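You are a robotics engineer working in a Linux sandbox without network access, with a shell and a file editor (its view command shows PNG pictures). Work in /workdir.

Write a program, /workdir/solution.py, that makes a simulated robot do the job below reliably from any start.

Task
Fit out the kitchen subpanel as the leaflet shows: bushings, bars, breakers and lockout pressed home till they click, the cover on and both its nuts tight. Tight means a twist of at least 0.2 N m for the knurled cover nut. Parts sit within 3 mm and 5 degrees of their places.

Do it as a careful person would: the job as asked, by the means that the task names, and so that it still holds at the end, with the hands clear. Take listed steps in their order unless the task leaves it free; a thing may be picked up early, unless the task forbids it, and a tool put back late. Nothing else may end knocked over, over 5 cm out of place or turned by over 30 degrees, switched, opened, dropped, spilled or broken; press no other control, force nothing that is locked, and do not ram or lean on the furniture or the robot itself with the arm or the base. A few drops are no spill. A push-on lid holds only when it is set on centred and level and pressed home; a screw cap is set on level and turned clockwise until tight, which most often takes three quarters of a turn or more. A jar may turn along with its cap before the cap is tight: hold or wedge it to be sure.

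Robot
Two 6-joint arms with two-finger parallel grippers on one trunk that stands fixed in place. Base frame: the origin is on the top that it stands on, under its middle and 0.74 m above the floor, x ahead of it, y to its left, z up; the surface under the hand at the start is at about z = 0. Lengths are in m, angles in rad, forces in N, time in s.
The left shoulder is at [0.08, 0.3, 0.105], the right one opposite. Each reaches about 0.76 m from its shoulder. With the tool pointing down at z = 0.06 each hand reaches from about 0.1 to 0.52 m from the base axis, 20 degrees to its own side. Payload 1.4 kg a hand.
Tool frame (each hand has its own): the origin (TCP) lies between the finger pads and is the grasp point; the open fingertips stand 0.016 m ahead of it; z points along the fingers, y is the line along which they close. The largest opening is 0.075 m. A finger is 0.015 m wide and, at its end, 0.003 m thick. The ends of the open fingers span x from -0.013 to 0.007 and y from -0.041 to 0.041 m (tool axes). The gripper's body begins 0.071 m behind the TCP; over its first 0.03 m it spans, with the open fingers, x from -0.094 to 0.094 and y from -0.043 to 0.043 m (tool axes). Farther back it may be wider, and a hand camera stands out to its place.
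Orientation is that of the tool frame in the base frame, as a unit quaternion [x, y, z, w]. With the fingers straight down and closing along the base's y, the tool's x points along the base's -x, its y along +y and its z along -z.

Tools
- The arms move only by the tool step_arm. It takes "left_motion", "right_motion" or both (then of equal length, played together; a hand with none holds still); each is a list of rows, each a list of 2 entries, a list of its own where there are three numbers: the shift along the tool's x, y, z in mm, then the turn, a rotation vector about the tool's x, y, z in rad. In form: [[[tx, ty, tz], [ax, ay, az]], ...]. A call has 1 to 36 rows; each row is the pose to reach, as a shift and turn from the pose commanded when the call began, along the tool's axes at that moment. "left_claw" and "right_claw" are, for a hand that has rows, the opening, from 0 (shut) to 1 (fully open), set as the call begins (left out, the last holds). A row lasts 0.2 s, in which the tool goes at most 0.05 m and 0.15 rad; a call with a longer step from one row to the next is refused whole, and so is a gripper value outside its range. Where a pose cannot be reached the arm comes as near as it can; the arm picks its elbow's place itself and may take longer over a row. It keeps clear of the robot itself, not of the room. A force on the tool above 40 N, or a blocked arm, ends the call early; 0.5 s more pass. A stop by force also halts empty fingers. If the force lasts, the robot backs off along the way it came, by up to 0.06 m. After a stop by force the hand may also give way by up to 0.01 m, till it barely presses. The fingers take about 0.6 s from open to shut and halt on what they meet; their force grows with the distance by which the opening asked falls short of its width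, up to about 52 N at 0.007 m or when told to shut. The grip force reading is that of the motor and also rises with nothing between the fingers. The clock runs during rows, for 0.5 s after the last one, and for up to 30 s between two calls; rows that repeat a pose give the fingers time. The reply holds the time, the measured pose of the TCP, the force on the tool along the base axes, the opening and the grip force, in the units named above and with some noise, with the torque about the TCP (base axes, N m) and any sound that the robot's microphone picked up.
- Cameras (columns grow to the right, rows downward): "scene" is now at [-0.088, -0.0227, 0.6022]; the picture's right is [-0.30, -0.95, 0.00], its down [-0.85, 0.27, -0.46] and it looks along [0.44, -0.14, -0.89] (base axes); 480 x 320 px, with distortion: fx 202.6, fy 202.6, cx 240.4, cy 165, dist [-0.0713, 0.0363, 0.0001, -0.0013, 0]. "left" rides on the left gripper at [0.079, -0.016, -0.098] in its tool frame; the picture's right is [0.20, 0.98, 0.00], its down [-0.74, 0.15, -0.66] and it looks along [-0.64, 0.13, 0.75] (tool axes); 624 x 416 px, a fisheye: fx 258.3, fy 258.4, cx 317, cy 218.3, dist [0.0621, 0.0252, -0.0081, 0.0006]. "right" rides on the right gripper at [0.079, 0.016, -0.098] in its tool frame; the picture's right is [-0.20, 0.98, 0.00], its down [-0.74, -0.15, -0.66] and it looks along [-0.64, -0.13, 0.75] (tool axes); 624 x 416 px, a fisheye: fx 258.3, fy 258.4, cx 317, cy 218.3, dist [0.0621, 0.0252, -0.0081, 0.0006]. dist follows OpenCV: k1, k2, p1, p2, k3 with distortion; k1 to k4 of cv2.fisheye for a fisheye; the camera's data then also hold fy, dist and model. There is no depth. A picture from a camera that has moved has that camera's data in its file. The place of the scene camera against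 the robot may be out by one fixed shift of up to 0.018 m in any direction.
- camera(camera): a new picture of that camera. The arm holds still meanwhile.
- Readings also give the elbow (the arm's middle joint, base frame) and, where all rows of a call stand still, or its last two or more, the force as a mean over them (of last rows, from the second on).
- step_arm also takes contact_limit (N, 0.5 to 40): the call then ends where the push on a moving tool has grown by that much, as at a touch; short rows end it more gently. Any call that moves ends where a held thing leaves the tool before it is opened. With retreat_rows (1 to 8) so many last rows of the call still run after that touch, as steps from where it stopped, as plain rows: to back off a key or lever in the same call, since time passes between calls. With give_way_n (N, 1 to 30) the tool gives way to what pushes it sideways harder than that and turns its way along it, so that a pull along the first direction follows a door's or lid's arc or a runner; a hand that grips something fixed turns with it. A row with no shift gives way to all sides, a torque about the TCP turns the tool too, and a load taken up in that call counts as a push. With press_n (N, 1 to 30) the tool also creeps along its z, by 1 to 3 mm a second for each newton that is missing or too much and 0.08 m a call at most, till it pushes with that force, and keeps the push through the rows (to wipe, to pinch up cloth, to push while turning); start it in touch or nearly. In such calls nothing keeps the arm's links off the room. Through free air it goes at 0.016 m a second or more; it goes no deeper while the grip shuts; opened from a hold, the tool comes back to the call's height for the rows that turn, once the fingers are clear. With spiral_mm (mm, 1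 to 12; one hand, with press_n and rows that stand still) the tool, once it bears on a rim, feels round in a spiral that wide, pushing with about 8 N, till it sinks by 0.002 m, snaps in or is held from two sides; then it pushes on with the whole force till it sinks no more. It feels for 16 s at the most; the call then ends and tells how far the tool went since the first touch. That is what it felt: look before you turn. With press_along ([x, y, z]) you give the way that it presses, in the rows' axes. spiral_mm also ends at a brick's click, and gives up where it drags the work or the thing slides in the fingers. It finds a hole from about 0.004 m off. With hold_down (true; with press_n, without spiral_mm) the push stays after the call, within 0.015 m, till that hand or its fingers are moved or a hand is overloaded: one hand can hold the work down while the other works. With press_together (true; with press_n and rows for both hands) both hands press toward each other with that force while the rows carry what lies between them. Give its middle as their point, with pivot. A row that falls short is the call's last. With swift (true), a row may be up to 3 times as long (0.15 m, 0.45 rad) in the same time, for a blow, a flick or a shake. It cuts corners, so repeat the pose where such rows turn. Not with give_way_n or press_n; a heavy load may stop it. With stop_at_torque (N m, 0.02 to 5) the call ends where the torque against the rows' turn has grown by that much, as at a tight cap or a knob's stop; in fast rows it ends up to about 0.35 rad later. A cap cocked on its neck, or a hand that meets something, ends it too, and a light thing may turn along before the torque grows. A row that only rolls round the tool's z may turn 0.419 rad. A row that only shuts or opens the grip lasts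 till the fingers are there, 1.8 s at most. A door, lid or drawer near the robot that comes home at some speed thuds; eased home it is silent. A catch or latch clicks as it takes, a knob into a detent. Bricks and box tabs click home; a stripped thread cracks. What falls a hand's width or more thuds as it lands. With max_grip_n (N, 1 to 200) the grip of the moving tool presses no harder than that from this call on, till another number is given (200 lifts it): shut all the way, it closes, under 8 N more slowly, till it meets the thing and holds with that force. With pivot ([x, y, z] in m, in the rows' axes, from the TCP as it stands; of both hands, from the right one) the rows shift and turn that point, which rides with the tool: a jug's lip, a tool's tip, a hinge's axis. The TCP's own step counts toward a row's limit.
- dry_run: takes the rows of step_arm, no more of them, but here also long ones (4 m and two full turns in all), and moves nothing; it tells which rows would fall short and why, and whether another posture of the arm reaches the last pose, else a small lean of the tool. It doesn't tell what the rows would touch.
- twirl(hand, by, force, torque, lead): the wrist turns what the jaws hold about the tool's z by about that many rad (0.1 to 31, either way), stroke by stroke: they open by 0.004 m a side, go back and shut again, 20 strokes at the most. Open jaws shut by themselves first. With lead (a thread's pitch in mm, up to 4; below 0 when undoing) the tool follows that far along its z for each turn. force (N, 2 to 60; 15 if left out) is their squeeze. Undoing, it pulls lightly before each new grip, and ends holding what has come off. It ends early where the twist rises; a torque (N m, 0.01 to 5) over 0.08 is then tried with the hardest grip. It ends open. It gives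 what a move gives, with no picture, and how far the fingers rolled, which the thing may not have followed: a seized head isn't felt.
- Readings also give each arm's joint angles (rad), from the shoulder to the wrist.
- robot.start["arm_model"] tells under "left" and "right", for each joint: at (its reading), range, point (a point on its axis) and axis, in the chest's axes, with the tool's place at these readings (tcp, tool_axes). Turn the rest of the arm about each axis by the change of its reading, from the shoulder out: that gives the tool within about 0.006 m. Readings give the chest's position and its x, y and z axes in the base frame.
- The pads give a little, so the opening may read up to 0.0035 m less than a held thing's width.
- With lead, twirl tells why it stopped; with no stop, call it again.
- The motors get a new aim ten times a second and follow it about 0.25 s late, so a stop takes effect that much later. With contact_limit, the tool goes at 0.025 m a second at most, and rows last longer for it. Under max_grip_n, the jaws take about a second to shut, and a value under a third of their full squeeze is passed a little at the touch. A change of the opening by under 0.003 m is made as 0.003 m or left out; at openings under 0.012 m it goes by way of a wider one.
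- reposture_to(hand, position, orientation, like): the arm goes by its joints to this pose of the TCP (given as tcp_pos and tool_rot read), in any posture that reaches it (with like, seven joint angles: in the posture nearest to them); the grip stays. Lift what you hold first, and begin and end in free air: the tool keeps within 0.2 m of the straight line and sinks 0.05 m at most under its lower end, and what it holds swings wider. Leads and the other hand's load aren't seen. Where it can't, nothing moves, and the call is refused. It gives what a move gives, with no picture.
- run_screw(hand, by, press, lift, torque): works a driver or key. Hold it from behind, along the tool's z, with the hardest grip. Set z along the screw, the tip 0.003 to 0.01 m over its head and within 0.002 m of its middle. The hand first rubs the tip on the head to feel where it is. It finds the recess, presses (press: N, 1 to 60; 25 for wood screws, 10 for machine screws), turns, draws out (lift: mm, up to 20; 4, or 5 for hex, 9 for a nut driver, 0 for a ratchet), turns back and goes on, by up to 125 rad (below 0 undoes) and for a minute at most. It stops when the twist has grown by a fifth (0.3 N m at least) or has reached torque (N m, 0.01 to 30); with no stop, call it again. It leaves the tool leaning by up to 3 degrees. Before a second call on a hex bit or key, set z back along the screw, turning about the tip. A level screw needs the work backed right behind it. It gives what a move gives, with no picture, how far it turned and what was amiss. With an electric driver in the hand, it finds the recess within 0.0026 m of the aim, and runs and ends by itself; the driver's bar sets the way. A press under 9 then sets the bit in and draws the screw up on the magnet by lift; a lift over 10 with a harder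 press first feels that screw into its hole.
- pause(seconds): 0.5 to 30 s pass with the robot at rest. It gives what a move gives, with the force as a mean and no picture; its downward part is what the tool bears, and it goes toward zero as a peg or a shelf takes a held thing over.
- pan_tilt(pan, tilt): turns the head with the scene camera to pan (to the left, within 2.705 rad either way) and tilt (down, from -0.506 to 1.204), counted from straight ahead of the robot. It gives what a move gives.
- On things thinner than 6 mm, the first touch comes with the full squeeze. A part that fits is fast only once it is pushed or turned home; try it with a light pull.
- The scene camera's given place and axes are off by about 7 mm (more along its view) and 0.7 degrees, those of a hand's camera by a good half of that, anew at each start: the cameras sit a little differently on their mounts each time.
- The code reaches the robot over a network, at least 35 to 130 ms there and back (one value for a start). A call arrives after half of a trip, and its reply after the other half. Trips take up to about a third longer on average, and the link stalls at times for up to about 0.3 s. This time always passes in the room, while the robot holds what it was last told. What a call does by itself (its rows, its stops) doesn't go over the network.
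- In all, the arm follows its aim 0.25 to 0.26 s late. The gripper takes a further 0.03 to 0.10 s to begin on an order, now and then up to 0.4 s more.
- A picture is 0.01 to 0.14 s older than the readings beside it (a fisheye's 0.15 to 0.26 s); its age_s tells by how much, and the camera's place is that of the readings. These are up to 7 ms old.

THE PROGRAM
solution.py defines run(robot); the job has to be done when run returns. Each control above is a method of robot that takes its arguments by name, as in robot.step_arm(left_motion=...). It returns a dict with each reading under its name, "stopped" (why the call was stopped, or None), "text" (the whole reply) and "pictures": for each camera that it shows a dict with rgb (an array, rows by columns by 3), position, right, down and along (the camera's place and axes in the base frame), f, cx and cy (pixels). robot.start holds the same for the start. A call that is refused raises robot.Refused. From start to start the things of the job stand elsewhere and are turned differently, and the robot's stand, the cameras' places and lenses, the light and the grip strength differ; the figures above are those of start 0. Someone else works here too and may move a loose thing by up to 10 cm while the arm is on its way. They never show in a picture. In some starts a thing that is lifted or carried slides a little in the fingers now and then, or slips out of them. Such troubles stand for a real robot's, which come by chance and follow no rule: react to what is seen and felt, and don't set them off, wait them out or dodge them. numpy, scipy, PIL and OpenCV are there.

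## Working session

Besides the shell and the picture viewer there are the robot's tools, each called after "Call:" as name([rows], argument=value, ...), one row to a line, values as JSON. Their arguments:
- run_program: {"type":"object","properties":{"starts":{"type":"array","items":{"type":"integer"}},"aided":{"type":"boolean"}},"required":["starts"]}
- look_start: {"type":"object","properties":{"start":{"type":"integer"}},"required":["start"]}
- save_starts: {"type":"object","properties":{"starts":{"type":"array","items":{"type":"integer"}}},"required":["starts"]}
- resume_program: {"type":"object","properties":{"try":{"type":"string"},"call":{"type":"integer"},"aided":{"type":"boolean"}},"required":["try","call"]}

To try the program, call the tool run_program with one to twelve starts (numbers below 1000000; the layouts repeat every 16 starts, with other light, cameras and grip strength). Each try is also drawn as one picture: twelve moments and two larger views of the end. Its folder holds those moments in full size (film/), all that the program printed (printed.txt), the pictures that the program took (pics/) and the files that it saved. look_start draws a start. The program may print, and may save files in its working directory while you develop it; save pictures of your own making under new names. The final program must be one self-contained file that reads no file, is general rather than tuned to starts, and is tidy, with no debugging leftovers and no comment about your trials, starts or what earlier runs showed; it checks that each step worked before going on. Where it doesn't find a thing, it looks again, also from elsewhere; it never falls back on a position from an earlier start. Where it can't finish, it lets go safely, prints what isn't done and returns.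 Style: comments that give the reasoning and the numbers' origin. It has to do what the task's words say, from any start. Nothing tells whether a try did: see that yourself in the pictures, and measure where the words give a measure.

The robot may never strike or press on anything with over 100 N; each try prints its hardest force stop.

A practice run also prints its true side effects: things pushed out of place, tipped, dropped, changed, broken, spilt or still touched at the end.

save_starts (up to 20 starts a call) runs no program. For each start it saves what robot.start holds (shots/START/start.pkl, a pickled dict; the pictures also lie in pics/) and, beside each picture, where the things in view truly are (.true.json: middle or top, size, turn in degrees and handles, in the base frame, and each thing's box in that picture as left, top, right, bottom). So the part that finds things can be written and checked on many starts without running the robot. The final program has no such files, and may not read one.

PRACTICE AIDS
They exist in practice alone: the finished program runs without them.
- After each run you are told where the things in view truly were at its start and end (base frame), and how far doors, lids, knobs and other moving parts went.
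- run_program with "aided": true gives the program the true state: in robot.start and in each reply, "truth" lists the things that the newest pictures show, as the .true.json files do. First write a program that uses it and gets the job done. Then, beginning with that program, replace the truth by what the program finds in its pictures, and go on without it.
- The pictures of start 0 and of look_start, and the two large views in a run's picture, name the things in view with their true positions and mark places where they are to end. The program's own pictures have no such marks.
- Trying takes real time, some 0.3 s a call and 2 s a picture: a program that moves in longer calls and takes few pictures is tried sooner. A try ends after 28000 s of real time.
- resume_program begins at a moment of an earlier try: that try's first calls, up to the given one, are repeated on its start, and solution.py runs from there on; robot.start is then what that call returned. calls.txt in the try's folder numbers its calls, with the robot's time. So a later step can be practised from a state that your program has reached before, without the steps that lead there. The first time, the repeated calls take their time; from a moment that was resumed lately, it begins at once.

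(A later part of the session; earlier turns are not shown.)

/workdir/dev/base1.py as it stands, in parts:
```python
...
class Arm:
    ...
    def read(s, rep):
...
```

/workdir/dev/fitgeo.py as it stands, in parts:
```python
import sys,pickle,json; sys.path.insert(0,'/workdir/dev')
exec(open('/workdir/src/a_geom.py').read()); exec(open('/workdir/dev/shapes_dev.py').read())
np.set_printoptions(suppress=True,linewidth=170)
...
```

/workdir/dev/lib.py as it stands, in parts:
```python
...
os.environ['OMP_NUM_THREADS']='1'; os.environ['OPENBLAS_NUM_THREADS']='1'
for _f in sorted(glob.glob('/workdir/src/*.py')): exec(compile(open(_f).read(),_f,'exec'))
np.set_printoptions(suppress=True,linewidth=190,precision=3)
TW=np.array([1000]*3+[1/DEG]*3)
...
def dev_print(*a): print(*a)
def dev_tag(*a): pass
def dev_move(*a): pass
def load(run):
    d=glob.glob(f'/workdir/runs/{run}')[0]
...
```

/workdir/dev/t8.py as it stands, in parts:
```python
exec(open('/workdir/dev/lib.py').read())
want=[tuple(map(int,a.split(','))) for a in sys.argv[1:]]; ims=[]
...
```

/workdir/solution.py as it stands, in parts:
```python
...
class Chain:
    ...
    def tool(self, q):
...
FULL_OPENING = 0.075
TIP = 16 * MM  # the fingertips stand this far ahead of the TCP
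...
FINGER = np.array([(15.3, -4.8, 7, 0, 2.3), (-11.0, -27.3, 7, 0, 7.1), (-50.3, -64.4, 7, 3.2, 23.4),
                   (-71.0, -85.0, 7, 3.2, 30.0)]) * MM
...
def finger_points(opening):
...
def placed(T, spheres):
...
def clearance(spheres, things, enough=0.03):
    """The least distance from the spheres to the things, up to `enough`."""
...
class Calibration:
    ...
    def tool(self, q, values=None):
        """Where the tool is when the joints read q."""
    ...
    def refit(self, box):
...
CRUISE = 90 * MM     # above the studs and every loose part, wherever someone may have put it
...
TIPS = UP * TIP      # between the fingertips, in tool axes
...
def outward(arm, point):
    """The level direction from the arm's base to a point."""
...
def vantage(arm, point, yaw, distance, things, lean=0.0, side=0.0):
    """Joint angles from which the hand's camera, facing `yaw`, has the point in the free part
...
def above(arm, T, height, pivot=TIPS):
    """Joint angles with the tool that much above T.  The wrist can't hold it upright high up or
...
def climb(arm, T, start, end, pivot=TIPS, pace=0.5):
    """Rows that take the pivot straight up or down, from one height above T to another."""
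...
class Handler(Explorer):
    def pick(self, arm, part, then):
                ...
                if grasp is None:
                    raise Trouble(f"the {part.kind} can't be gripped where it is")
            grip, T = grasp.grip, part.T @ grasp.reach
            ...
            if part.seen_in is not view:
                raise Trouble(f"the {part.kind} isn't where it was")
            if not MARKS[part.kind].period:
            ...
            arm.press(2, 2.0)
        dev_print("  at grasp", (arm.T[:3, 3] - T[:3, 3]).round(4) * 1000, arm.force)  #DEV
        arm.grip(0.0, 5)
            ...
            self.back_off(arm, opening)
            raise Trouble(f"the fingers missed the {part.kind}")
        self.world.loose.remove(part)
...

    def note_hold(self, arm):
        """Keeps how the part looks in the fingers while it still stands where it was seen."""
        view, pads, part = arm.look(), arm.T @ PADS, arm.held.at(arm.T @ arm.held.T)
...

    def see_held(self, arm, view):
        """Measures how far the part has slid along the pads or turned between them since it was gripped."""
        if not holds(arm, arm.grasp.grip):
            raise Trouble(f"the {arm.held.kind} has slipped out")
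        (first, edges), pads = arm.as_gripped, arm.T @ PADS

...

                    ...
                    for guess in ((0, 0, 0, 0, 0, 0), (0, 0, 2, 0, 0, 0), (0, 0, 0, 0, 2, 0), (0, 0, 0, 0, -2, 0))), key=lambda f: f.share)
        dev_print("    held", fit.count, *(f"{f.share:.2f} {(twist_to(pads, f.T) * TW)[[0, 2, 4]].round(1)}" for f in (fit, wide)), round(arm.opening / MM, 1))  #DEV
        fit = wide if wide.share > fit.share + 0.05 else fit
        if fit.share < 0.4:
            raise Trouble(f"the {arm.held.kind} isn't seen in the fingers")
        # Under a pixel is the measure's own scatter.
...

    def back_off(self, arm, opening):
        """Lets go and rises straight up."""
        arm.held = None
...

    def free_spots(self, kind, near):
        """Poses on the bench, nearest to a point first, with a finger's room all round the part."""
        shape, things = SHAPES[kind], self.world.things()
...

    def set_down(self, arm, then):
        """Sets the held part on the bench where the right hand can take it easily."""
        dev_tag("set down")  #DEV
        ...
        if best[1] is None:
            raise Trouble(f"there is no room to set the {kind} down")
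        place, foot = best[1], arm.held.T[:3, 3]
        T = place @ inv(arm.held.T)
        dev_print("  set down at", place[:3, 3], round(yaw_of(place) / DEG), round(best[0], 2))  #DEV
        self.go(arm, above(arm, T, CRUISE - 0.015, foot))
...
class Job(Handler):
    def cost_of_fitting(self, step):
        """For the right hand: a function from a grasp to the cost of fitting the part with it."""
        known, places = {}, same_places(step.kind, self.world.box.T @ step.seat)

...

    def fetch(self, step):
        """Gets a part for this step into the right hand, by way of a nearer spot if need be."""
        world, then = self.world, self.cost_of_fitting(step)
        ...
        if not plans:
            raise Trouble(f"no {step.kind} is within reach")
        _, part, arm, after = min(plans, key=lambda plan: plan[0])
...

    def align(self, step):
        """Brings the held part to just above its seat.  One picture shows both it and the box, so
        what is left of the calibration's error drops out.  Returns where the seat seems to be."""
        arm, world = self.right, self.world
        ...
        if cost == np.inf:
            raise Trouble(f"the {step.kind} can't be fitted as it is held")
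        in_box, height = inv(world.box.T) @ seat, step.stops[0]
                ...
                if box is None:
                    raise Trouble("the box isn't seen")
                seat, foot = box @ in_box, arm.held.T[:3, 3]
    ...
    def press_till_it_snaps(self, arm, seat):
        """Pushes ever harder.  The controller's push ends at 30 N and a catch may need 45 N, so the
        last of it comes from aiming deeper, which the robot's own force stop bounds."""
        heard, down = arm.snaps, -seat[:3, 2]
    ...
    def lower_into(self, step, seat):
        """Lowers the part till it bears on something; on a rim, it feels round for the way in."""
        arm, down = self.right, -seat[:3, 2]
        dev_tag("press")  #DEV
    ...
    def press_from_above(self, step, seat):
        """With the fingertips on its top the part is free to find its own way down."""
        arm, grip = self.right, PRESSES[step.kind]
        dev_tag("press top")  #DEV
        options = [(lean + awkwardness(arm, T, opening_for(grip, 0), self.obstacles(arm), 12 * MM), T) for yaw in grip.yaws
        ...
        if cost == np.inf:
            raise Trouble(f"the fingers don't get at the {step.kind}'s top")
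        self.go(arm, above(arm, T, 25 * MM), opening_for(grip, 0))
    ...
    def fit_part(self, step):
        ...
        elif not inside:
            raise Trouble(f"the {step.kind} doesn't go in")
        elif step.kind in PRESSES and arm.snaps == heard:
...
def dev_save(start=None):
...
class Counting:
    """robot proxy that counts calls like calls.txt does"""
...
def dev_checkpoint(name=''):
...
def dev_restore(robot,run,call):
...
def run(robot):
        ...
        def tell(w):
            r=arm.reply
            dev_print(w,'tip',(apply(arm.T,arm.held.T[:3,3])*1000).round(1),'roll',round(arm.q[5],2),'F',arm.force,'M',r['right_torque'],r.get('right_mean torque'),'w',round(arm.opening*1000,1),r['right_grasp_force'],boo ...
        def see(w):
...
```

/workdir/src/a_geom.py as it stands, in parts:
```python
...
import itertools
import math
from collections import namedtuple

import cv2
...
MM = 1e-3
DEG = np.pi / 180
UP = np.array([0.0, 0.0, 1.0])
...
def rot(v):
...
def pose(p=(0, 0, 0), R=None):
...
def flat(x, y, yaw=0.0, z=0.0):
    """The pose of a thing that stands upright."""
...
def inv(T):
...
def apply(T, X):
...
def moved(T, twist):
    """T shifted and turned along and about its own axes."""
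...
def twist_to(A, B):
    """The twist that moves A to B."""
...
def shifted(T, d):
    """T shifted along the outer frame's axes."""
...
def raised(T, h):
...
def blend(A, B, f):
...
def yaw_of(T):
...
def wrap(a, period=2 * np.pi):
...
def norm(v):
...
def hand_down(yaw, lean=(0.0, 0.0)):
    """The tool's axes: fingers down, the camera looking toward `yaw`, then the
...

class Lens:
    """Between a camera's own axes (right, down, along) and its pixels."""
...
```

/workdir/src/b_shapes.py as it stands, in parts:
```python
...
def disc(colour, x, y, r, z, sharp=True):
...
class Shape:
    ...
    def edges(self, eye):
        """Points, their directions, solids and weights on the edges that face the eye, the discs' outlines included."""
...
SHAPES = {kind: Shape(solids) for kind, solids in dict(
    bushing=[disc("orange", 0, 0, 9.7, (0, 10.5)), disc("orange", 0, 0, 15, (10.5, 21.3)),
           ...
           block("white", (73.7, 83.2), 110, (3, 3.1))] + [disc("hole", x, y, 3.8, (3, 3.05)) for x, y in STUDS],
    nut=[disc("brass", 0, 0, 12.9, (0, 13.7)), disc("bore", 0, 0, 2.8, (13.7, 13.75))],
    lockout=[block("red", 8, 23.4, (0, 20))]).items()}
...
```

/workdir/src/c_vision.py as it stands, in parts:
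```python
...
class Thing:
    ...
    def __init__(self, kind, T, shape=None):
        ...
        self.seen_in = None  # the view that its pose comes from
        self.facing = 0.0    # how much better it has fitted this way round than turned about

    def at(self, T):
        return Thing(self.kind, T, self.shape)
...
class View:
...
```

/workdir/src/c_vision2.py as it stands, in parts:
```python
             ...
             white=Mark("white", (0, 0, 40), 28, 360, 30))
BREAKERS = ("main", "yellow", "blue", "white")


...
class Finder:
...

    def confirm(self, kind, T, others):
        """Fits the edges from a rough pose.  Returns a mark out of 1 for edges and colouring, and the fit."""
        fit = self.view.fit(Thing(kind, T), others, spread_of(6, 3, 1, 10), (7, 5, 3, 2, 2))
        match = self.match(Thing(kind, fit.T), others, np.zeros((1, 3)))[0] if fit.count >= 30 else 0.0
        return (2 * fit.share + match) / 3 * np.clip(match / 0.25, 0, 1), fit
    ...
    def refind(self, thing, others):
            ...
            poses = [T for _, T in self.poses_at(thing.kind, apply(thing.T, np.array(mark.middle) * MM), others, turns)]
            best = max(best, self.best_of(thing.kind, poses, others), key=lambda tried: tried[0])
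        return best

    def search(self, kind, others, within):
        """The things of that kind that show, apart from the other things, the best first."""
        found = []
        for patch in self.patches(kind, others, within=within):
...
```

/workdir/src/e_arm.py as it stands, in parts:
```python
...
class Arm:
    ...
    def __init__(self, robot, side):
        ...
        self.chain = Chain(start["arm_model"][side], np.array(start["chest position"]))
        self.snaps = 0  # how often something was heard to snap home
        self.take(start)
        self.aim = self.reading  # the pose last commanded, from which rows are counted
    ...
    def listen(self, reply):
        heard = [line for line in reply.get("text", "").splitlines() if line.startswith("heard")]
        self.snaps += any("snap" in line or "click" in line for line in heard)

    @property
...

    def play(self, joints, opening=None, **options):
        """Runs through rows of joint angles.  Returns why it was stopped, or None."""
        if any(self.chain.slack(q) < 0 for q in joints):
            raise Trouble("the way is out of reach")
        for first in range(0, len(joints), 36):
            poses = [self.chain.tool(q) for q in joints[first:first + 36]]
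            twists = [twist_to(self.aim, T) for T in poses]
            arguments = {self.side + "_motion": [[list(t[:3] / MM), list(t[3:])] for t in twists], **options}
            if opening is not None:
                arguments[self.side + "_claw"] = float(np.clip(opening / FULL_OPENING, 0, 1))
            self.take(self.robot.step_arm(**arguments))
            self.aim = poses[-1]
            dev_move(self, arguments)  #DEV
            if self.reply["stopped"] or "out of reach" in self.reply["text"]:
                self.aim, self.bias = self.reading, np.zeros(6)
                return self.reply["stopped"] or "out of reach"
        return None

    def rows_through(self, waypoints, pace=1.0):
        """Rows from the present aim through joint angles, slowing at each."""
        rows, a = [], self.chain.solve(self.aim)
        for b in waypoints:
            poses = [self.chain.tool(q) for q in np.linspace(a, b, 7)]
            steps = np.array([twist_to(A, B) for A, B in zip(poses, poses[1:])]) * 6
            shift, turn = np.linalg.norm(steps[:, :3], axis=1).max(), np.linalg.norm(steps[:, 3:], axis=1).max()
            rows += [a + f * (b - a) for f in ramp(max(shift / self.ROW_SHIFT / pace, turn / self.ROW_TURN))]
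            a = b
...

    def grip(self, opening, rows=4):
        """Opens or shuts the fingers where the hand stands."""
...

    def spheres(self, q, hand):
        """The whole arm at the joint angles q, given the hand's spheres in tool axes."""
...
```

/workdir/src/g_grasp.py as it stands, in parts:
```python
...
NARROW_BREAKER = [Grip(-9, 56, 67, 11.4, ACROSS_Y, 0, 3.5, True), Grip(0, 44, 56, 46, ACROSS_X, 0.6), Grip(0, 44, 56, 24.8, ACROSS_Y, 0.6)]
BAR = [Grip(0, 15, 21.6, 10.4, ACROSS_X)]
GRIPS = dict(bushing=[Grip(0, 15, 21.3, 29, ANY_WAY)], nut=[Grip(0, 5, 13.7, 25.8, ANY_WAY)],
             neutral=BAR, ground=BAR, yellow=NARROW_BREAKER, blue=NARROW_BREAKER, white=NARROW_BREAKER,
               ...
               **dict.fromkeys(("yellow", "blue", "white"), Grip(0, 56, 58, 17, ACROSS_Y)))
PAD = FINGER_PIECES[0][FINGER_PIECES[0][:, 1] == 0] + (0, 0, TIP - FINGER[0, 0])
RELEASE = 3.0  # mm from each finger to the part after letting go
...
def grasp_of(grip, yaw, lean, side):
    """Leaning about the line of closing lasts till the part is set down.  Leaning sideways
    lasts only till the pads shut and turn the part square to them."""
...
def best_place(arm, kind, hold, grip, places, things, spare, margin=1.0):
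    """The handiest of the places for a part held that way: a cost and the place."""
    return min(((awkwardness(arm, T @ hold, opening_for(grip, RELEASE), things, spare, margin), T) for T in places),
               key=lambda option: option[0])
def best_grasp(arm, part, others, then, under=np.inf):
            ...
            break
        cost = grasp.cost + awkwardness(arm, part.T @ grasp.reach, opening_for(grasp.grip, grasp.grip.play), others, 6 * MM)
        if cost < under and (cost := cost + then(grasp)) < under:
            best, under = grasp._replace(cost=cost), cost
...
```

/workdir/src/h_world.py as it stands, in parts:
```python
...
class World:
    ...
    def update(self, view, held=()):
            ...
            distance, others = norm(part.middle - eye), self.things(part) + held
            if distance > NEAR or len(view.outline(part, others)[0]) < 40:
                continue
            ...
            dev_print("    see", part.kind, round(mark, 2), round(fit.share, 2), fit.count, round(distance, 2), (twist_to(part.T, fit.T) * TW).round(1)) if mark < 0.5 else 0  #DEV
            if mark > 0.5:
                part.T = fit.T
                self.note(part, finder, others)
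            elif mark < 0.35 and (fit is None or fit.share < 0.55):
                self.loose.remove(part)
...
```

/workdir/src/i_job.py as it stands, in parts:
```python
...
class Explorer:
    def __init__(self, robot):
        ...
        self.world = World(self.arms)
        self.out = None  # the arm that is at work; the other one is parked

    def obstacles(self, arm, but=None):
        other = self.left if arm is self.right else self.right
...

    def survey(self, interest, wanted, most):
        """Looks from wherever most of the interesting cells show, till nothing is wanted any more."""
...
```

```bash
cd /workdir && python - <<'EOF'
def edit(p,*pairs):
    s=open(p).read()
    for a,b in pairs:
        assert s.count(a)==1,(p,a,s.count(a))
        s=s.replace(a,b)
    open(p,'w').write(s)
edit('src/a_geom.py',("import math\n","import math\nimport re\n"))
edit('src/b_shapes.py',('nut=[disc("brass", 0, 0, 12.9, (0, 13.7)), disc("bore", 0, 0, 2.8, (13.7, 13.75))]','nut=[disc("brass", 0, 0, 12.5, (0, 13.7)), disc("bore", 0, 0, 3.3, (13.7, 13.75))]'))
edit('src/c_vision.py',('''        self.facing = 0.0    # how much better it has fitted this way round than turned about
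''','''        self.facing = 0.0    # how much better it has fitted this way round than turned about
        self.shunned = []    # ways of facing the hand in which the part wasn't seen or was missed
'''))
edit('src/c_vision2.py',('''    def confirm(self, kind, T, others):''','''    def confirm(self, kind, T, others, height=3):'''),
('spread_of(6, 3, 1, 10), (7, 5, 3, 2, 2))','spread_of(6, height, 1, 10), (7, 5, 3, 2, 2))'),
('if fit.count >= 30 else 0.0','if fit.count >= FEW else 0.0'),
('''BREAKERS = ("main", "yellow", "blue", "white")
''','''BREAKERS, BARS = ("main", "yellow", "blue", "white"), ("neutral", "ground")
FEW = 28  # fewer edge points than this can't tell whether a thing is there
'''),
('''            best = max(best, self.best_of(thing.kind, poses, others), key=lambda tried: tried[0])
        return best
''','''            best = max(best, self.best_of(thing.kind, poses, others), key=lambda tried: tried[0])
        if thing.kind in BARS:  # the steps at a bar's end are a few mm apart and easily taken for one another
            poses = [moved(best[1].T, np.array([0, y * MM, 0, 0, 0, 0])) for y in (-9, -6, -3, 3, 6, 9)]
            best = max(best, self.best_of(thing.kind, poses, others), key=lambda tried: tried[0])
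        return best
'''))
edit('src/h_world.py',('len(view.outline(part, others)[0]) < 40','len(view.outline(part, others)[0]) < FEW + 4'),
('''            if mark > 0.5:
''','''            if mark > 0.42:
'''),('elif mark < 0.35 and (fit is None or fit.share < 0.55):','elif mark < 0.3 and fit.share < 0.55:'))
s=open('src/e_arm.py').read()
edit('src/e_arm.py',('        self.snaps = 0  # how often something was heard to snap home\n','        self.snapped = False  # whether the part at work was last heard to snap home, not to pop out\n'),
('''        heard = [line for line in reply.get("text", "").splitlines() if line.startswith("heard")]
        self.snaps += any("snap" in line or "click" in line for line in heard)
''','''        for sound in re.findall("snap|click|pop", " ".join(re.findall("^heard.*", reply.get("text", ""), re.M))):
            self.snapped = sound != "pop"
'''),
(s[s.index('    def play(self'):s.index('    def rows_through')],'''    def play(self, joints, opening=None, **options):
        """Runs through rows of joint angles.  Returns why it was stopped, or None."""
        if any(self.chain.slack(q) < 0 for q in joints):
            raise Trouble("the way is out of reach")
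        poses, most = [self.aim], np.array([0.048, 0.145]) * (3 if options.get("swift") else 1)
        for T in map(self.chain.tool, joints):  # a step that is too long for one row is cut up
            last = poses[-1]
            n = math.ceil(max(1, *np.linalg.norm(twist_to(last, T).reshape(2, 3), axis=1) / most))
            poses += [blend(last, T, (k + 1) / n) for k in range(n)]
        for first in range(1, len(poses), 36):
            twists = [twist_to(self.aim, T) for T in poses[first:first + 36]]
            arguments = {self.side + "_motion": [[list(t[:3] / MM), list(t[3:])] for t in twists], **options}
            if opening is not None:
                arguments[self.side + "_claw"] = float(np.clip(opening / FULL_OPENING, 0, 1))
            try:
                self.take(self.robot.step_arm(**arguments))
            except self.robot.Refused as why:
                raise Trouble(f"a move was refused: {why}")
            self.aim = poses[first + len(twists) - 1]
            dev_move(self, arguments)  #DEV
            if self.reply["stopped"] or "out of reach" in self.reply["text"]:
                self.aim, self.bias, self.aim_guessed = self.reading, np.zeros(6), False
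                return self.reply["stopped"] or "out of reach"
        return None

'''),
(s[s.index('    def grip(self'):s.index('    def spheres(self, q, hand)')],'''    def still(self, seconds):
        return [self.chain.solve(self.aim)] * round(seconds / 0.2)

    def grip(self, opening, seconds=1.0, **options):
        """Opens or shuts the fingers where the hand stands."""
        return self.play(self.still(seconds), opening, **options)

    def press(self, force, rows, down=-UP, **options):
        """Plays the rows while the tool creeps along `down` till it pushes with that force."""
        along = self.chain.tool(rows[0])[:3, :3].T @ down
        if not self.play(rows, press_n=force, press_along=list(along), **options):
            # The creep stays in the commanded pose, by an amount that isn't told.
            sunk = (self.reading[:3, 3] - self.aim[:3, 3]) @ down + max(0, -self.force @ down) / self.STIFFNESS
            self.aim, self.aim_guessed = shifted(self.aim, down * sunk), True

    def nudge(self, shift, **options):
        """Moves the aim, and with it the push if the tool is against something."""
        return self.play([self.chain.solve(shifted(self.aim, shift * f)) for f in (0.4, 0.8, 1, 1)], **options)

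    def relax(self, down):
        """Takes all strain off a hand that bears on something, so that it doesn't spring aside when it
        lets go: a stop at a touch makes the measured pose the commanded one."""
        self.press(3, self.still(1.2), down)
        self.nudge(3 * MM * down, contact_limit=1)

'''))
EOF
cat > src/j_job.py <<'EOF'


# ----------------------------------------------------------------------------
# Taking and setting down.
# ----------------------------------------------------------------------------

PADS = pose(UP * 12 * MM)  # where the pads bear on a part, in tool axes
SLIP = np.r_[np.array([0.9, 0.4, 3.5]) * MM, np.array([0.7, 3.5, 0.7]) * DEG]  # sigmas of a slide, about PADS
CARRY = CRUISE - 15 * MM   # a part's foot at this height is above the breakers that stand about
# To rake a part in, the hand lies on its side, which keeps the camera off the bench: the lean (rad),
# and the opening that lifts the hand's body clear while the lower finger does the work.
RAKES = [(0.6, 0.0), (0.7, 0.0), (0.8, 0.0), (0.9, 0.025), (1.0, 0.05), (1.1, FULL_OPENING)]


def holds(arm, grip):
    return -4.5 < arm.opening / MM - grip.width < 4.0  # the pads give by up to 3.5 mm


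def tips_height(T, opening):
    return apply(T, np.vstack(finger_points(opening)))[:, 2].min() - (TIP - FINGER[0, 0])


class Handler(Explorer):
    def hover(self, arm, part, then):
        """Chooses a grasp and looks from high above it and again from close by, since the part may
        have been moved.  Returns the grasp, and how far above it the hand is."""
        grasp = height = None
        for _ in range(7):
            before = part.T
            if grasp is None:
                grasp, height = best_grasp(arm, part, self.obstacles(arm, part), then), None
                if grasp is None:
                    raise Trouble(f"the {part.kind} can't be gripped where it is")
            grip, T = grasp.grip, part.T @ grasp.reach
            opening, high = opening_for(grip, grip.play), CRUISE - grip.low * MM
            low = high if high < 55 * MM else (grip.top - grip.low + 14) * MM
            if height is None:
                self.go(arm, above(arm, T, high), max(opening, 45 * MM))  # wide enough to see between the fingers
                height = high
            else:
                arm.free_move(climb(arm, T, height, low))
                height = low
            view = arm.look()
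            self.world.update(view)
            if part not in self.world.loose:
                raise Trouble(f"the {part.kind} isn't where it was")
            if part.seen_in is not view:
                part.shunned.append(facing(T))
                dev_print("  UNSEEN", part.kind)  #DEV
                grasp = None
                continue
            if not MARKS[part.kind].period:
                part.T = flat(*part.T[:2, 3], yaw_of(before), part.T[2, 3])
            shift = twist_to(before, part.T)
            dev_print("  pick", arm.side, part.kind, round(height / MM), (shift * TW).round(1), "z", round(part.T[2, 3] / MM, 1), "cost", round(grasp.cost, 2), "lean", round(np.arccos(-grasp.hold[2, 2]), 2), round(norm(twist_to(grasp.hold, grasp.reach)[3:]), 2))  #DEV
            if norm(shift[:3]) > 15 * MM or abs(shift[5]) > 10 * DEG \
                    or awkwardness(arm, part.T @ grasp.reach, opening, self.obstacles(arm, part), margin=0.5) == np.inf:
                grasp = None
            elif height == low:
                return grasp, height
        self.world.loose.remove(part)
        raise Trouble(f"the {part.kind} can't be made out")

    def feel_bench(self, arm, part, T, opening):
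        """One picture tells a small part's distance only to some mm.  A light touch on the bench
        beside it tells its height, and with that where along the line of sight it is."""
        drop = tips_height(T, opening) - part.T[2, 3]
        if abs(part.T[2, 3]) > 12 * MM or awkwardness(arm, raised(T, -drop), opening, self.obstacles(arm, part), margin=0.3) == np.inf:
            return
        arm.line(raised(T, 6 * MM - drop), pace=0.3, rest=0)
        arm.press(2, arm.still(1.6))
        rise = tips_height(arm.T, opening) - part.T[2, 3]
        dev_print("  bench", round(rise / MM, 1), arm.force)  #DEV
        if abs(rise) > 8 * MM:
            self.back_off(arm, opening)
            part.shunned.append(facing(T))
            raise Trouble(f"the fingers don't get down beside the {part.kind}")
        sight = part.middle - part.seen_in.place[:3, 3]
        part.T = shifted(part.T, sight * rise / sight[2])

    def pick(self, arm, part, then):
        """Grips a part and lifts it.  `then` tells for each grasp the cost of what is to follow."""
        dev_tag("pick")  #DEV
        self.last_seen = part.middle
        grasp, height = self.hover(arm, part, then)
        grip, T = grasp.grip, part.T @ grasp.reach
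        opening, start = opening_for(grip, grip.play), (grip.top - grip.low + 5) * MM
        arm.free_move(climb(arm, T, height, start), opening, rest=0)
        arm.settle(arm.calibration.tool(above(arm, T, start)), TIPS, 1.0 * MM)
        end = 5 * MM if grip.rests else 0.0
        arm.free_move(climb(arm, T, start, end, pace=0.3), rest=0)
        if part.kind in LOW_PARTS:
            self.feel_bench(arm, part, T, opening)
            T = part.T @ grasp.reach
            arm.line(T, pace=0.3, rest=0)
        arm.settle(raised(T, end), TIPS, 0.8 * MM)
        if grip.rests:
            arm.press(2, arm.still(1.6))
        dev_print("  at grasp", (arm.T[:3, 3] - T[:3, 3]).round(4) * 1000, arm.force)  #DEV
        arm.grip(0.0, max_grip_n=200)
        dev_print("  gripped", round(arm.opening / MM, 1), grip.width, (arm.T[:3, 3] - T[:3, 3]).round(4) * 1000, arm.force)  #DEV
        if not holds(arm, grip):
            self.back_off(arm, opening)
            part.shunned.append(facing(T))
            raise Trouble(f"the fingers missed the {part.kind}")
        self.world.loose.remove(part)
        arm.held, arm.grasp, self.last_seen = Thing(part.kind, inv(grasp.hold)), grasp, part.middle
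        self.note_hold(arm)
        arm.free_move(climb(arm, arm.T, 0, max(CARRY - part.T[2, 3], 20 * MM), arm.held.T[:3, 3]), rest=0)

    def note_hold(self, arm):
        """Keeps how the part looks in the fingers while it still stands where it was seen."""
        view, pads, part = arm.look(), arm.T @ PADS, arm.held.at(arm.T @ arm.held.T)
        spread = np.abs(np.kron(np.eye(2), arm.held.T[:3, :3].T)) @ spread_of(1, 0.6, 0.5, 0.7)
        fit = view.fit(part, self.world.things(), spread, (4, 3, 2, 2))
        dev_print("    hold", round(fit.share, 2), fit.count, (twist_to(pads, fit.T @ inv(part.T) @ pads) * TW).round(1))  #DEV
        if fit.share > 0.6 and fit.count >= 25:
            part.T = fit.T
        P, *looks = view.edges_on(part, self.world.things())
        arm.held.T, arm.as_gripped = inv(arm.T) @ part.T, (inv(pads) @ part.T, [apply(inv(pads) @ part.T, P)] + looks)

    def see_held(self, arm, view):
        """Measures how far the part has slid along the pads or turned between them since it was gripped."""
        if not holds(arm, arm.grasp.grip):
            raise Trouble(f"the {arm.held.kind} has slipped out")
        (first, edges), pads = arm.as_gripped, arm.T @ PADS

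        def outline(T):
            shown = view.shows(apply(T, edges[0]))
            return [column[shown] for column in edges]

        fit = view.adjust(arm.T @ arm.held.T @ inv(first), SLIP, outline, (2, 2))
        wide = max((view.adjust(moved(pads, np.array(guess) * SLIP), SLIP, outline, (10, 6, 4, 2, 2))
                    for guess in ((0, 0, 0, 0, 0, 0), (0, 0, 2, 0, 0, 0), (0, 0, 0, 0, 2, 0), (0, 0, 0, 0, -2, 0))), key=lambda f: f.share)
        dev_print("    held", fit.count, *(f"{f.share:.2f} {(twist_to(pads, f.T) * TW)[[0, 2, 4]].round(1)}" for f in (fit, wide)), round(arm.opening / MM, 1))  #DEV
        fit = wide if wide.share > fit.share + 0.05 else fit
        if fit.share < 0.4:
            raise Trouble(f"the {arm.held.kind} isn't seen in the fingers")
        # Under a pixel is the measure's own scatter.
        motion = np.linalg.norm(view.pixel(apply(fit.T, edges[0])) - view.pixel(apply(pads, edges[0])), axis=1).mean()
        arm.held.T = inv(arm.T) @ (fit.T if motion > 1.0 else pads) @ first
        if motion > 1.0: dev_print("    SLID", round(motion, 1), (twist_to(pads, fit.T) * TW)[[0, 2, 4]].round(1))  #DEV

    def back_off(self, arm, opening):
        """Lets go and rises straight up."""
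        arm.held = None
        arm.grip(opening)
        arm.free_move(climb(arm, arm.T, 0, max(25 * MM, CRUISE + 5 * MM - apply(arm.T, TIPS)[2])))

    def free_spots(self, kind, near):
        """Poses on the bench, nearest to a point first, with a finger's room all round the part."""
        shape, things = SHAPES[kind], self.world.things()
        outline = np.c_[grid(*(np.linspace(-h, h, 2 + int(h / 0.008)) for h in shape.half[:2]))]
        spots = CELLS[on_bench(CELLS[:, :2] + 0.06) & on_bench(CELLS[:, :2] - 0.06)]
        for x, y, _ in sorted(spots, key=lambda spot: norm(spot[:2] - near[:2])):
            for yaw in np.array([0, -30, 30, -60, 60, 90] if MARKS[kind].period else [0]) * DEG:
                T = flat(x, y, yaw)
                skirt = np.c_[outline, np.full((len(outline), 2), 0.012)]
                if clearance(placed(T, skirt), things) > 0.016:
                    yield T

    def set_down(self, arm, then):
        """Sets the held part on the bench where the right hand can take it easily."""
        dev_tag("set down")  #DEV
        kind, grasp, best = arm.held.kind, arm.grasp, (np.inf, None)
        between = (self.world.box.T[:3, 3] + arm.chain.base) / 2
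        for T in itertools.islice(self.free_spots(kind, between), 400):
            cost, place = best_place(arm, kind, inv(arm.held.T), grasp.grip, same_places(kind, T), self.obstacles(arm), 15 * MM)
            if cost < best[0] and (again := best_grasp(self.right, Thing(kind, place), self.obstacles(self.right), then, best[0] - cost)):
                best = (cost + again.cost, place)
            if best[0] < 0.45:
                break
        if best[1] is None:
            raise Trouble(f"there is no room to set the {kind} down")
        place, foot = best[1], arm.held.T[:3, 3]
        T = place @ inv(arm.held.T)
        dev_print("  set down at", place[:3, 3], round(yaw_of(place) / DEG), round(best[0], 2))  #DEV
        self.go(arm, above(arm, T, CARRY, foot))
        view = arm.look()
        try:
            self.see_held(arm, view)
        except Trouble:  # however it hangs in the fingers, it is best off on the bench
            if not holds(arm, grasp.grip):
                raise
        self.world.update(view, [arm.held.at(arm.T @ arm.held.T)])
        T = place @ inv(arm.held.T)
        if clearance(placed(T, arm.hand(held=arm.held)), self.world.loose) < 3 * MM:
            raise Trouble(f"something is in the {kind}'s way")
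        arm.free_move(climb(arm, T, CARRY, 12 * MM, foot))
        arm.press(3, arm.still(2.4))
        dev_print("  down", (twist_to(place, arm.T @ arm.held.T) * TW).round(1), arm.force)  #DEV
        part = Thing(kind, upright(arm.T @ arm.held.T))
        part.facing = 1.0
        self.world.loose.append(part)
        self.back_off(arm, opening_for(grasp.grip, 6))
        return part

    def plan_rake(self, arm, part):
        """The hand's pose with a fingertip just behind the part, that fingertip, the opening and the way to go; or None."""
        others, out = self.obstacles(arm, part), np.r_[outward(arm, part.middle), 0]
        body = np.c_[apply(part.T, part.shape.points), np.zeros(len(part.shape.points))]
        for length, turn in itertools.product((0.06, 0.04), (0, 0.3, -0.3, 0.6, -0.6)):
            back = rot(UP * turn) @ out
            way = -length * back
            if min(clearance(body + np.r_[way * f, 0], others) for f in (0.25, 0.5, 0.75, 1)) < 5 * MM \
                    or not any(best_grasp(hand, part.at(shifted(part.T, way)), self.obstacles(hand, part), lambda _: 0.0) for hand in self.arms):
                continue
            behind = part.middle + back * (((body[:, :3] - part.middle) @ back).max() + 5 * MM)
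            behind[2] = body[:, 2].max() - 4 * MM
            for (lean, opening), side in itertools.product(RAKES, (1, -1)):
                R = hand_down(math.atan2(back[1], back[0]) + side * np.pi / 2, lean * back[:2])
                tip = np.array([0, -np.sign(R[2, 1]) * (opening / 2 + FINGER[0, 4]), TIP])
                T = pose(behind - R @ tip, R)
                if all(awkwardness(arm, shifted(T, way * f), opening, others, 10 * MM) < np.inf for f in (0, 0.5, 1)) \
                        and above(arm, T, CARRY, tip) is not None:
                    return T, tip, opening, way
        return None

    def rake(self, arm, part):
        """Draws a low part that no grip reaches nearer, under a fingertip that bears lightly on its far edge."""
        dev_tag("rake")  #DEV
        self.last_seen = part.middle
        for height in (CARRY, 25 * MM, None):
            plan = self.plan_rake(arm, part)
            if plan is None or part not in self.world.loose:
                raise Trouble(f"the {part.kind} can't be drawn nearer")
            T, tip, opening, way = plan
            dev_print("  rake", arm.side, part.T[:3, 3], arm.solve(T).round(2), opening, way)  #DEV
            if height:
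                self.go(arm, above(arm, T, height, tip), opening)
                self.world.update(arm.look())
        arm.line(raised(T, 9 * MM), opening)
        arm.settle(raised(T, 9 * MM), tip)
        arm.press(3, arm.still(1.6))
        dev_print("  rake on", ((apply(arm.T, tip) - apply(T, tip)) * 1000).round(1), arm.force)  #DEV
        arm.look()  #DEV
        start = arm.calibration.tool(arm.chain.solve(arm.aim) - arm.bias)
        arm.press(3, arm.rows_to(shifted(start, way), 0.12))
        dev_print("  raked", ((apply(arm.T, tip) - apply(T, tip)) * 1000).round(1), arm.force)  #DEV
        arm.look()  #DEV
        part.T = shifted(part.T, way)
        self.back_off(arm, opening)
        self.world.update(arm.look())


# ----------------------------------------------------------------------------
# Doing the job.
# ----------------------------------------------------------------------------

FERRY_COST = 0.5  # setting a part down and taking it again is as bad as a grasp that leans by this much
STROKE = 225 * DEG  # as far as the wrist rolls, and five of the eight flats as which a nut's knurl grips
THREAD = 6 * MM     # a nut that is set on its stud stands this far above the cover; a turn takes it down 1 mm


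class Job(Handler):
    def cost_of_fitting(self, step):
        """For the right hand: a function from a grasp to the cost of fitting the part with it."""
        known, places = {}, same_places(step.kind, self.world.box.T @ step.seat)

        def cost(grasp):
            hold = grasp.hold if MARKS[step.kind].period else flat(0, 0, -facing(grasp.hold)) @ grasp.hold
            key = (grasp.grip, tuple(hold.round(4).ravel()))
            if key not in known:
                too_slanted = step.kind == "nut" and hold[2, 2] > -0.999  # it is turned about the tool's z
                known[key] = np.inf if too_slanted else best_place(
                    self.right, step.kind, hold, grasp.grip, places, self.obstacles(self.right), step.stops[-1])[0]
            return known[key]
        return cost

    def fetch(self, step):
        """Gets a part for this step into the right hand, by way of a nearer spot if need be."""
        world, then = self.world, self.cost_of_fitting(step)
        ways = [(self.right, then), (self.right, lambda grasp: FERRY_COST + 0.3), (self.left, lambda grasp: FERRY_COST + 0.3)]
        for _ in range(4):
            if not world.of_kind(step.kind):
                self.seek(step.kind)
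            plans = [(grasp.cost, part, arm, after) for part in world.of_kind(step.kind) for arm, after in ways
                     if (grasp := best_grasp(arm, part, self.obstacles(arm, part), after))]
            if plans:
                _, part, arm, after = min(plans, key=lambda plan: plan[0])
                self.pick(arm, part, after)
                if after is not then:
                    self.pick(self.right, self.set_down(arm, then), then)
                return
            rakes = [(norm(part.middle - arm.chain.base), arm, part) for part in world.of_kind(step.kind)
                     for arm in self.arms if part.kind in LOW_PARTS and self.plan_rake(arm, part)]
            if not rakes:
                break
            self.rake(*min(rakes, key=lambda plan: plan[0])[1:])
        world.loose = [part for part in world.loose if part.kind != step.kind]  # they may have been seen wrongly
        raise Trouble(f"no {step.kind} is within reach")

    def align(self, step):
        """Brings the held part to just above its seat.  One picture shows both it and the box, so
        what is left of the calibration's error drops out.  Returns where the seat seems to be."""
        arm, world = self.right, self.world
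        dev_tag("align")  #DEV
        places = same_places(step.kind, world.box.T @ step.seat)
        cost, seat = best_place(arm, step.kind, inv(arm.held.T), arm.grasp.grip, places, self.obstacles(arm), step.stops[-1], 0.3)
        if cost == np.inf:
            raise Trouble(f"the {step.kind} can't be fitted as it is held")
        in_box, height = inv(world.box.T) @ seat, step.stops[0]
        self.go(arm, above(arm, seat @ inv(arm.held.T), height, arm.held.T[:3, 3]))
        for stop in step.stops:
            if stop != height:
                arm.free_move(climb(arm, seat @ inv(arm.held.T), height, stop, arm.held.T[:3, 3], 0.3))
                height = stop
            for _ in range(3):
                view = arm.look()
                self.see_held(arm, view)
                box = world.see_box(arm, view, [arm.held.at(arm.T @ arm.held.T)])
                if box is None:
                    raise Trouble("the box isn't seen")
                seat, foot = box @ in_box, arm.held.T[:3, 3]
                off = twist_to(raised(seat, stop), arm.T @ arm.held.T)
                dev_print("  align", step.kind, round(stop / MM), (off * TW).round(1))  #DEV
                goal = above(arm, seat @ inv(arm.held.T), stop, foot)
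                if goal is None:
                    raise Trouble(f"the {step.kind}'s seat is out of reach as it is held")
                arm.settle(arm.calibration.tool(goal), foot, 0.5 * MM)
                if norm(off[:2]) < (2.5 if stop == step.stops[-1] else 5) * MM:
                    break
        return seat

    def lower_into(self, step, seat):
        """Lowers the part till it bears on something; on a rim, it feels round for the way in.
        Every rim is 7.5 mm or more above the seat, or 5 mm above the start of a nut's thread."""
        arm, down = self.right, -seat[:3, 2]
        dev_tag("press")  #DEV

        def inside():
            off = twist_to(seat, arm.T @ arm.held.T)
            dev_print("  lowered", (off * TW).round(1), arm.force)  #DEV
            return arm.snapped or off[2] < (THREAD + 3 * MM if step.kind == "nut" else 5.5 * MM)

        arm.press(5, arm.still(2.6), down)
        if not inside():
            arm.look()  #DEV
            dev_print("  spiral")  #DEV
            arm.press(10, arm.still(1.0), down, spiral_mm=4.5)
            arm.relax(down)
            if not inside():
                raise Trouble(f"the {step.kind} doesn't go in")

    def press_till_it_snaps(self, seat):
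        """Pushes ever harder.  The controller's push ends at 30 N and a catch may need 45 N, so the
        last of it comes from aiming deeper, which the robot's own force stop bounds."""
        arm, down = self.right, -seat[:3, 2]
        for force in (14, 21, 30):
            if not arm.snapped:
                arm.press(force, arm.still(1.4), down)
                dev_print("  press", force, ((arm.T[:3, 3] - seat[:3, 3]) * 1000).round(1), arm.force, round(arm.opening / MM, 1))  #DEV
        for _ in range(3):
            if arm.snapped or arm.nudge(2 * MM * down):
                break
            dev_print("  nudge", ((arm.T[:3, 3] - seat[:3, 3]) * 1000).round(1), arm.force)  #DEV

    def press_from_above(self, step, seat):
        """With the fingertips on its top the part is free to find its own way down."""
        arm, grip = self.right, PRESSES[step.kind]
        dev_tag("press top")  #DEV
        options = [(lean + awkwardness(arm, T, opening_for(grip, 0), self.obstacles(arm), 12 * MM), T) for yaw in grip.yaws
                   for lean in (0, 0.15, 0.3) for T in [seat @ grasp_of(grip, yaw * DEG, lean, 0).hold]]
        cost, T = min(options, key=lambda option: option[0])
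        if cost == np.inf:
            raise Trouble(f"the fingers don't get at the {step.kind}'s top")
        self.go(arm, above(arm, T, 25 * MM), opening_for(grip, 0))
        arm.free_move(climb(arm, T, 25 * MM, 9 * MM, pace=0.3), rest=0)
        arm.settle(raised(T, 9 * MM), TIPS)
        arm.press(5, arm.still(2.0))
        dev_print("  on top", (arm.T[:3, 3] - T[:3, 3]).round(4) * 1000, arm.force)  #DEV
        self.press_till_it_snaps(seat)
        arm.relax(-UP)
        self.back_off(arm, arm.opening)

    def tighten(self, seat):
        """Turns the nut clockwise, stroke by stroke, till it twice running resists with 0.33 N m: well over
        the 0.2 N m asked.  Under a 40 N grip the fingers would ride over the knurl at 0.7 N m."""
        arm = self.right
        dev_tag("tighten")  #DEV
        foot, opening = arm.held.T[:3, 3], opening_for(arm.grasp.grip, 7)
        first = arm.T
        axis = flat(*apply(first, foot)[:2])
        middle = facing(first) - arm.q[5]  # the way the hand faces in the middle of its roll
        # After the first stroke the fingertips stay 5.5 mm above the cover, and the nut sinks between them.
        later = seat[2, 3] + 5.5 * MM - tips_height(first, opening)

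        def at(turn, rise):
            return raised(axis @ flat(0, 0, middle + turn - facing(first)) @ inv(axis) @ first, rise)

        def rows(a, b, rises, step):
            n = 2 + int(abs(b - a) / step)
            return [arm.solve(at(*pair)) for pair in np.linspace((a, rises[0]), (b, rises[1]), n)[1:]] + [arm.solve(at(b, rises[1]))]

        arm.bias, rises, stops = np.zeros(6), (-1 * MM, -2 * MM), 0
        for _ in range(18):  # the thread's six turns take ten strokes
            began = wrap(facing(arm.T) - middle)
            stopped = arm.play(rows(began, -STROKE / 2, rises, 0.06 if stops else 0.135), stop_at_torque=0.33)
            ended = wrap(facing(arm.T) - middle)
            dev_print("  stroke", round(began, 2), round(ended, 2), (apply(inv(seat) @ arm.T, foot) * 1000).round(1), arm.force, arm.reply["right_torque"], round(arm.opening / MM, 1))  #DEV
            if stopped and "torque" not in stopped:
                break
            stops = stops + 1 if stopped else 0
            if stops > 1 and began - ended < 0.7:
                return True
            if not stopped or ended < 0.8 - STROKE / 2:
                rises = (later + 0.6 * MM, later - 0.6 * MM)
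                arm.grip(opening, 0.6)
                arm.play(rows(ended, STROKE / 2, (rises[1], rises[0]), 0.35), swift=True)
                arm.settle(at(STROKE / 2, rises[0]), foot, 1.5 * MM)
                arm.grip(0.0, 1.0, max_grip_n=40)
                if not holds(arm, arm.grasp.grip):
                    break
        return False

    def see_seated(self, step):
        """The part as it is seen at its seat, or None; and where the seat seems to be."""
        dev_tag("check")  #DEV
        arm, world = self.right, self.world
        seat = world.box.T @ step.seat
        for turn in (None, 0, 60, -60):
            if turn is not None:
                goal = vantage(arm, seat[:3, 3], yaw_of(seat) + turn * DEG, 0.2, self.obstacles(arm) + [Thing(step.kind, seat)])
                if goal is None:
                    continue
                self.go(arm, goal)
            view = arm.look()
            box = world.see_box(arm, view, [Thing(step.kind, world.box.T @ step.seat)])
            if box is not None:
                seat = box @ step.seat
                fit = view.fit(Thing(step.kind, seat), [world.box.at(box)], spread_of(3, 4, 2, 3), (8, 5, 3, 2))
                dev_print("  check", round(fit.share, 2), fit.count, (twist_to(seat, fit.T) * TW).round(1))  #DEV
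                if fit.share > 0.5 and fit.count >= FEW:
                    return Thing(step.kind, fit.T), seat
        return None, seat

    def fit_part(self, step):
        arm, world = self.right, self.world
        if not arm.held:
            self.fetch(step)
        arm.snapped, seat = False, self.align(step)
        dev_checkpoint("aligned")  #DEV
        self.lower_into(step, seat)
        if step.kind == "nut":
            fast = self.tighten(seat)
        else:
            if step.kind in PRESSES:
                self.press_till_it_snaps(seat)
            arm.relax(-seat[:3, 2])
        self.back_off(arm, opening_for(arm.grasp.grip, RELEASE))
        part, seat = self.see_seated(step)
        if step.kind in PRESSES and part and not arm.snapped:
            self.press_from_above(step, seat)
            part, seat = self.see_seated(step)
        off = twist_to(seat, part.T) if part else np.full(6, np.inf)
        in_place = norm(off[:2]) < 3.5 * MM and off[2] < 6 * MM and norm(off[3:5]) < 5 * DEG
        if not (arm.snapped if step.kind in PRESSES else in_place and (step.kind != "nut" or fast)):
            if part:
                world.loose.append(part)
            self.last_seen = seat[:3, 3]
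            raise Trouble(f"the {step.kind} isn't home")
        dev_print("  DONE", step.kind, "in place", int(in_place))  #DEV
        world.add_to_box(step)
        arm.calibration.refit(world.box.T)

    def recover(self, step, keep):
        """After a trouble: gets the hand up, and empty unless it may keep the part for another try."""
        arm = self.out
        dev_tag("recover")  #DEV
        arm.look()  #DEV
        if arm.held and not holds(arm, arm.grasp.grip):
            self.last_seen, arm.held = arm.T[:3, 3], None
        if not arm.held:
            self.back_off(arm, max(arm.opening, 20 * MM) + 4 * MM)
            self.world.update(arm.look())
            return
        foot = arm.held.T[:3, 3]
        arm.free_move(climb(arm, arm.T, 0, max(10 * MM, CARRY - apply(arm.T, foot)[2]), foot))
        if not keep or arm is not self.right:
            self.set_down(arm, self.cost_of_fitting(step))
EOF
python - <<'EOF'
def edit(p,*pairs):
    s=open(p).read()
    for a,b in pairs:
        assert s.count(a)==1,(p,a,s.count(a))
        s=s.replace(a,b)
    open(p,'w').write(s)
import os; os.chdir('/workdir')
edit('src/a_geom.py',('''class Lens:''','''def facing(T):
    """The yaw toward which the camera of a tool at T looks."""
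    return yaw_of(T @ pose(R=hand_down(0)))


class Lens:'''))
edit('src/g_grasp.py',('BAR = [Grip(0, 15, 21.6, 10.4, ACROSS_X)]','BAR = [Grip(0, 14.3, 21.6, 10.4, ACROSS_X)]'),
('bushing=[Grip(0, 15, 21.3, 29, ANY_WAY)], nut=[Grip(0, 5, 13.7, 25.8, ANY_WAY)]','bushing=[Grip(0, 13.5, 21.3, 29, ANY_WAY)], nut=[Grip(0, 4, 13.7, 25, ANY_WAY)]'),
('''PAD = FINGER''','''LOW_PARTS = ("bushing", "nut", "lockout") + BARS
PAD = FINGER'''),
('''        cost = grasp.cost + awkwardness(arm, part.T @ grasp.reach, opening_for(grasp.grip, grasp.grip.play), others, 6 * MM)
''','''        T = part.T @ grasp.reach
        cost = grasp.cost + awkwardness(arm, T, opening_for(grasp.grip, grasp.grip.play), others, 6 * MM)
        cost += 0.7 * sum(abs(wrap(facing(T) - yaw)) < 25 * DEG for yaw in part.shunned)
'''))
edit('src/i_job.py',('''        self.out = None  # the arm that is at work; the other one is parked
''','''        self.out = None  # the arm that is at work; the other one is parked
        self.last_seen = np.zeros(3)  # where the part at work was last known to be
'''),('''    def survey(self, interest''','''    def seek(self, kind):
        """Looks for a part that is lost, first round where it last was."""
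        near = np.exp(-0.5 * (np.linalg.norm((CELLS - self.last_seen)[:, :2], axis=1) / 0.07) ** 2)
        self.survey(0.02 + near, lambda: not self.world.of_kind(kind), 12)

    def survey(self, interest'''))
edit('dev/lib.py',('def dev_tag(*a): pass\n','def dev_tag(*a): pass\ndef dev_checkpoint(*a): pass\n'))
EOF
cat > dev/e6.py <<'EOF'
import traceback
RESUME=None
def run(robot):
    if RESUME: job=dev_restore(robot,*RESUME)
    else: job=Job(Counting(robot)); _JOB[0]=job; job.dev_things=lambda: job.world.things()
    try:
        if not RESUME: job.get_ready()
        for k,stp in enumerate(STEPS):
            if any(stp is d for d in job.world.fitted): continue
            dev_print('=====',k,stp.kind,'cpu',round(_time.process_time())); dev_checkpoint()
            for attempt in range(5):
                try: job.fit_part(stp); break
                except Trouble as t:
                    dev_print('TROUBLE',t)
                    try: job.recover(stp,attempt%2==0 and attempt<4)
                    except Trouble as t:
                        dev_print('TROUBLE IN RECOVERY',t)
            else:
                dev_print('GAVE UP',stp.kind)
                if job.out.held: return
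        job.go(job.out,job.parked(job.out))
        dev_print('FINISHED',len(job.world.fitted))
    except Exception: dev_print(traceback.format_exc())
    finally: dev_save(job.robot.start)
EOF
dev/build.sh dev/e6.py; python -m pyflakes solution.py 2>/dev/null | head; cat dev/t7.py dev/t8.py
```

```text
exec(open('/workdir/dev/lib.py').read())
from collections import defaultdict
good=defaultdict(list); bad=defaultdict(list); miss=[]; wrong=[]
def dev_candidate(F,kind,mark,fit,match,tried):
    near=min([t for t in loose if t.kind==kind],key=lambda t:norm(t.T[:2,3]-fit.T[:2,3]),default=None)
    ok=kind=='lockout' or (norm(near.T[:2,3]-fit.T[:2,3])<(0.008 if near.sh[0]>0.5 else 0.04) and abs(wrap(yaw_of(fit.T)-yaw_of(near.T),(MARKS[kind].period or 1e-3)*DEG))<0.1)
    (good if ok else bad)[kind].append((round(float(mark),2),round(fit.share,2),round(float(match),2),fit.count,e['s'],e['i']))
t0=time.time();n=0
for e,v,fixed,loose in labelled():
    F=Finder(v); found=[]; n+=1
    for kind in ('yellow','blue','bushing','lockout','ground','cover','white','main','neutral','nut'): found+=F.search(kind,fixed+found)
    for t in loose:
        if t.sh[1]>60 and norm(t.T[:3,3]-v.place[:3,3])<0.4 and not any(f.kind==t.kind and norm(f.T[:2,3]-t.T[:2,3])<0.02 for f in found): miss.append((e['s'],e['i'],t.kind,round(t.sh[0],2),t.sh[1]))
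    for f in found:
        if f.kind!='lockout' and not any(f.kind==t.kind and norm(f.T[:2,3]-t.T[:2,3])<(0.008 if t.sh[0]>0.5 else 0.04) and abs(wrap(yaw_of(f.T)-yaw_of(t.T),(MARKS[f.kind].period or 1e-3)*DEG))<0.1 for t in loose): wrong.append((e['s'],e['i'],f.kind))
for k in good: print(k,len(good[k]),'worst good',sorted(good[k])[:3],'\n     best bad',sorted(bad[k])[::-1][:3])
print('miss',miss); print('wrong',wrong); print((time.time()-t0)/n)
exec(open('/workdir/dev/lib.py').read())
want=[tuple(map(int,a.split(','))) for a in sys.argv[1:]]; ims=[]
for e,v,fixed,loose in labelled():
    if (e['s'],e['i']) not in want: continue
    F=Finder(v); found=[]
    for kind in ('yellow','blue','bushing','lockout','ground','cover','white','main','neutral','nut'): found+=F.search(kind,fixed+found)
    im=draw(v,found+fixed[1:2],1.5)
    for f in found:
        u=(np.array([623,415])-v.pixel(f.middle))*1.5; cv2.putText(im,f.kind,tuple(u.astype(int)),0,0.45,(255,255,0),1)
    ims.append(im)
tile(ims,2,names=want)
```

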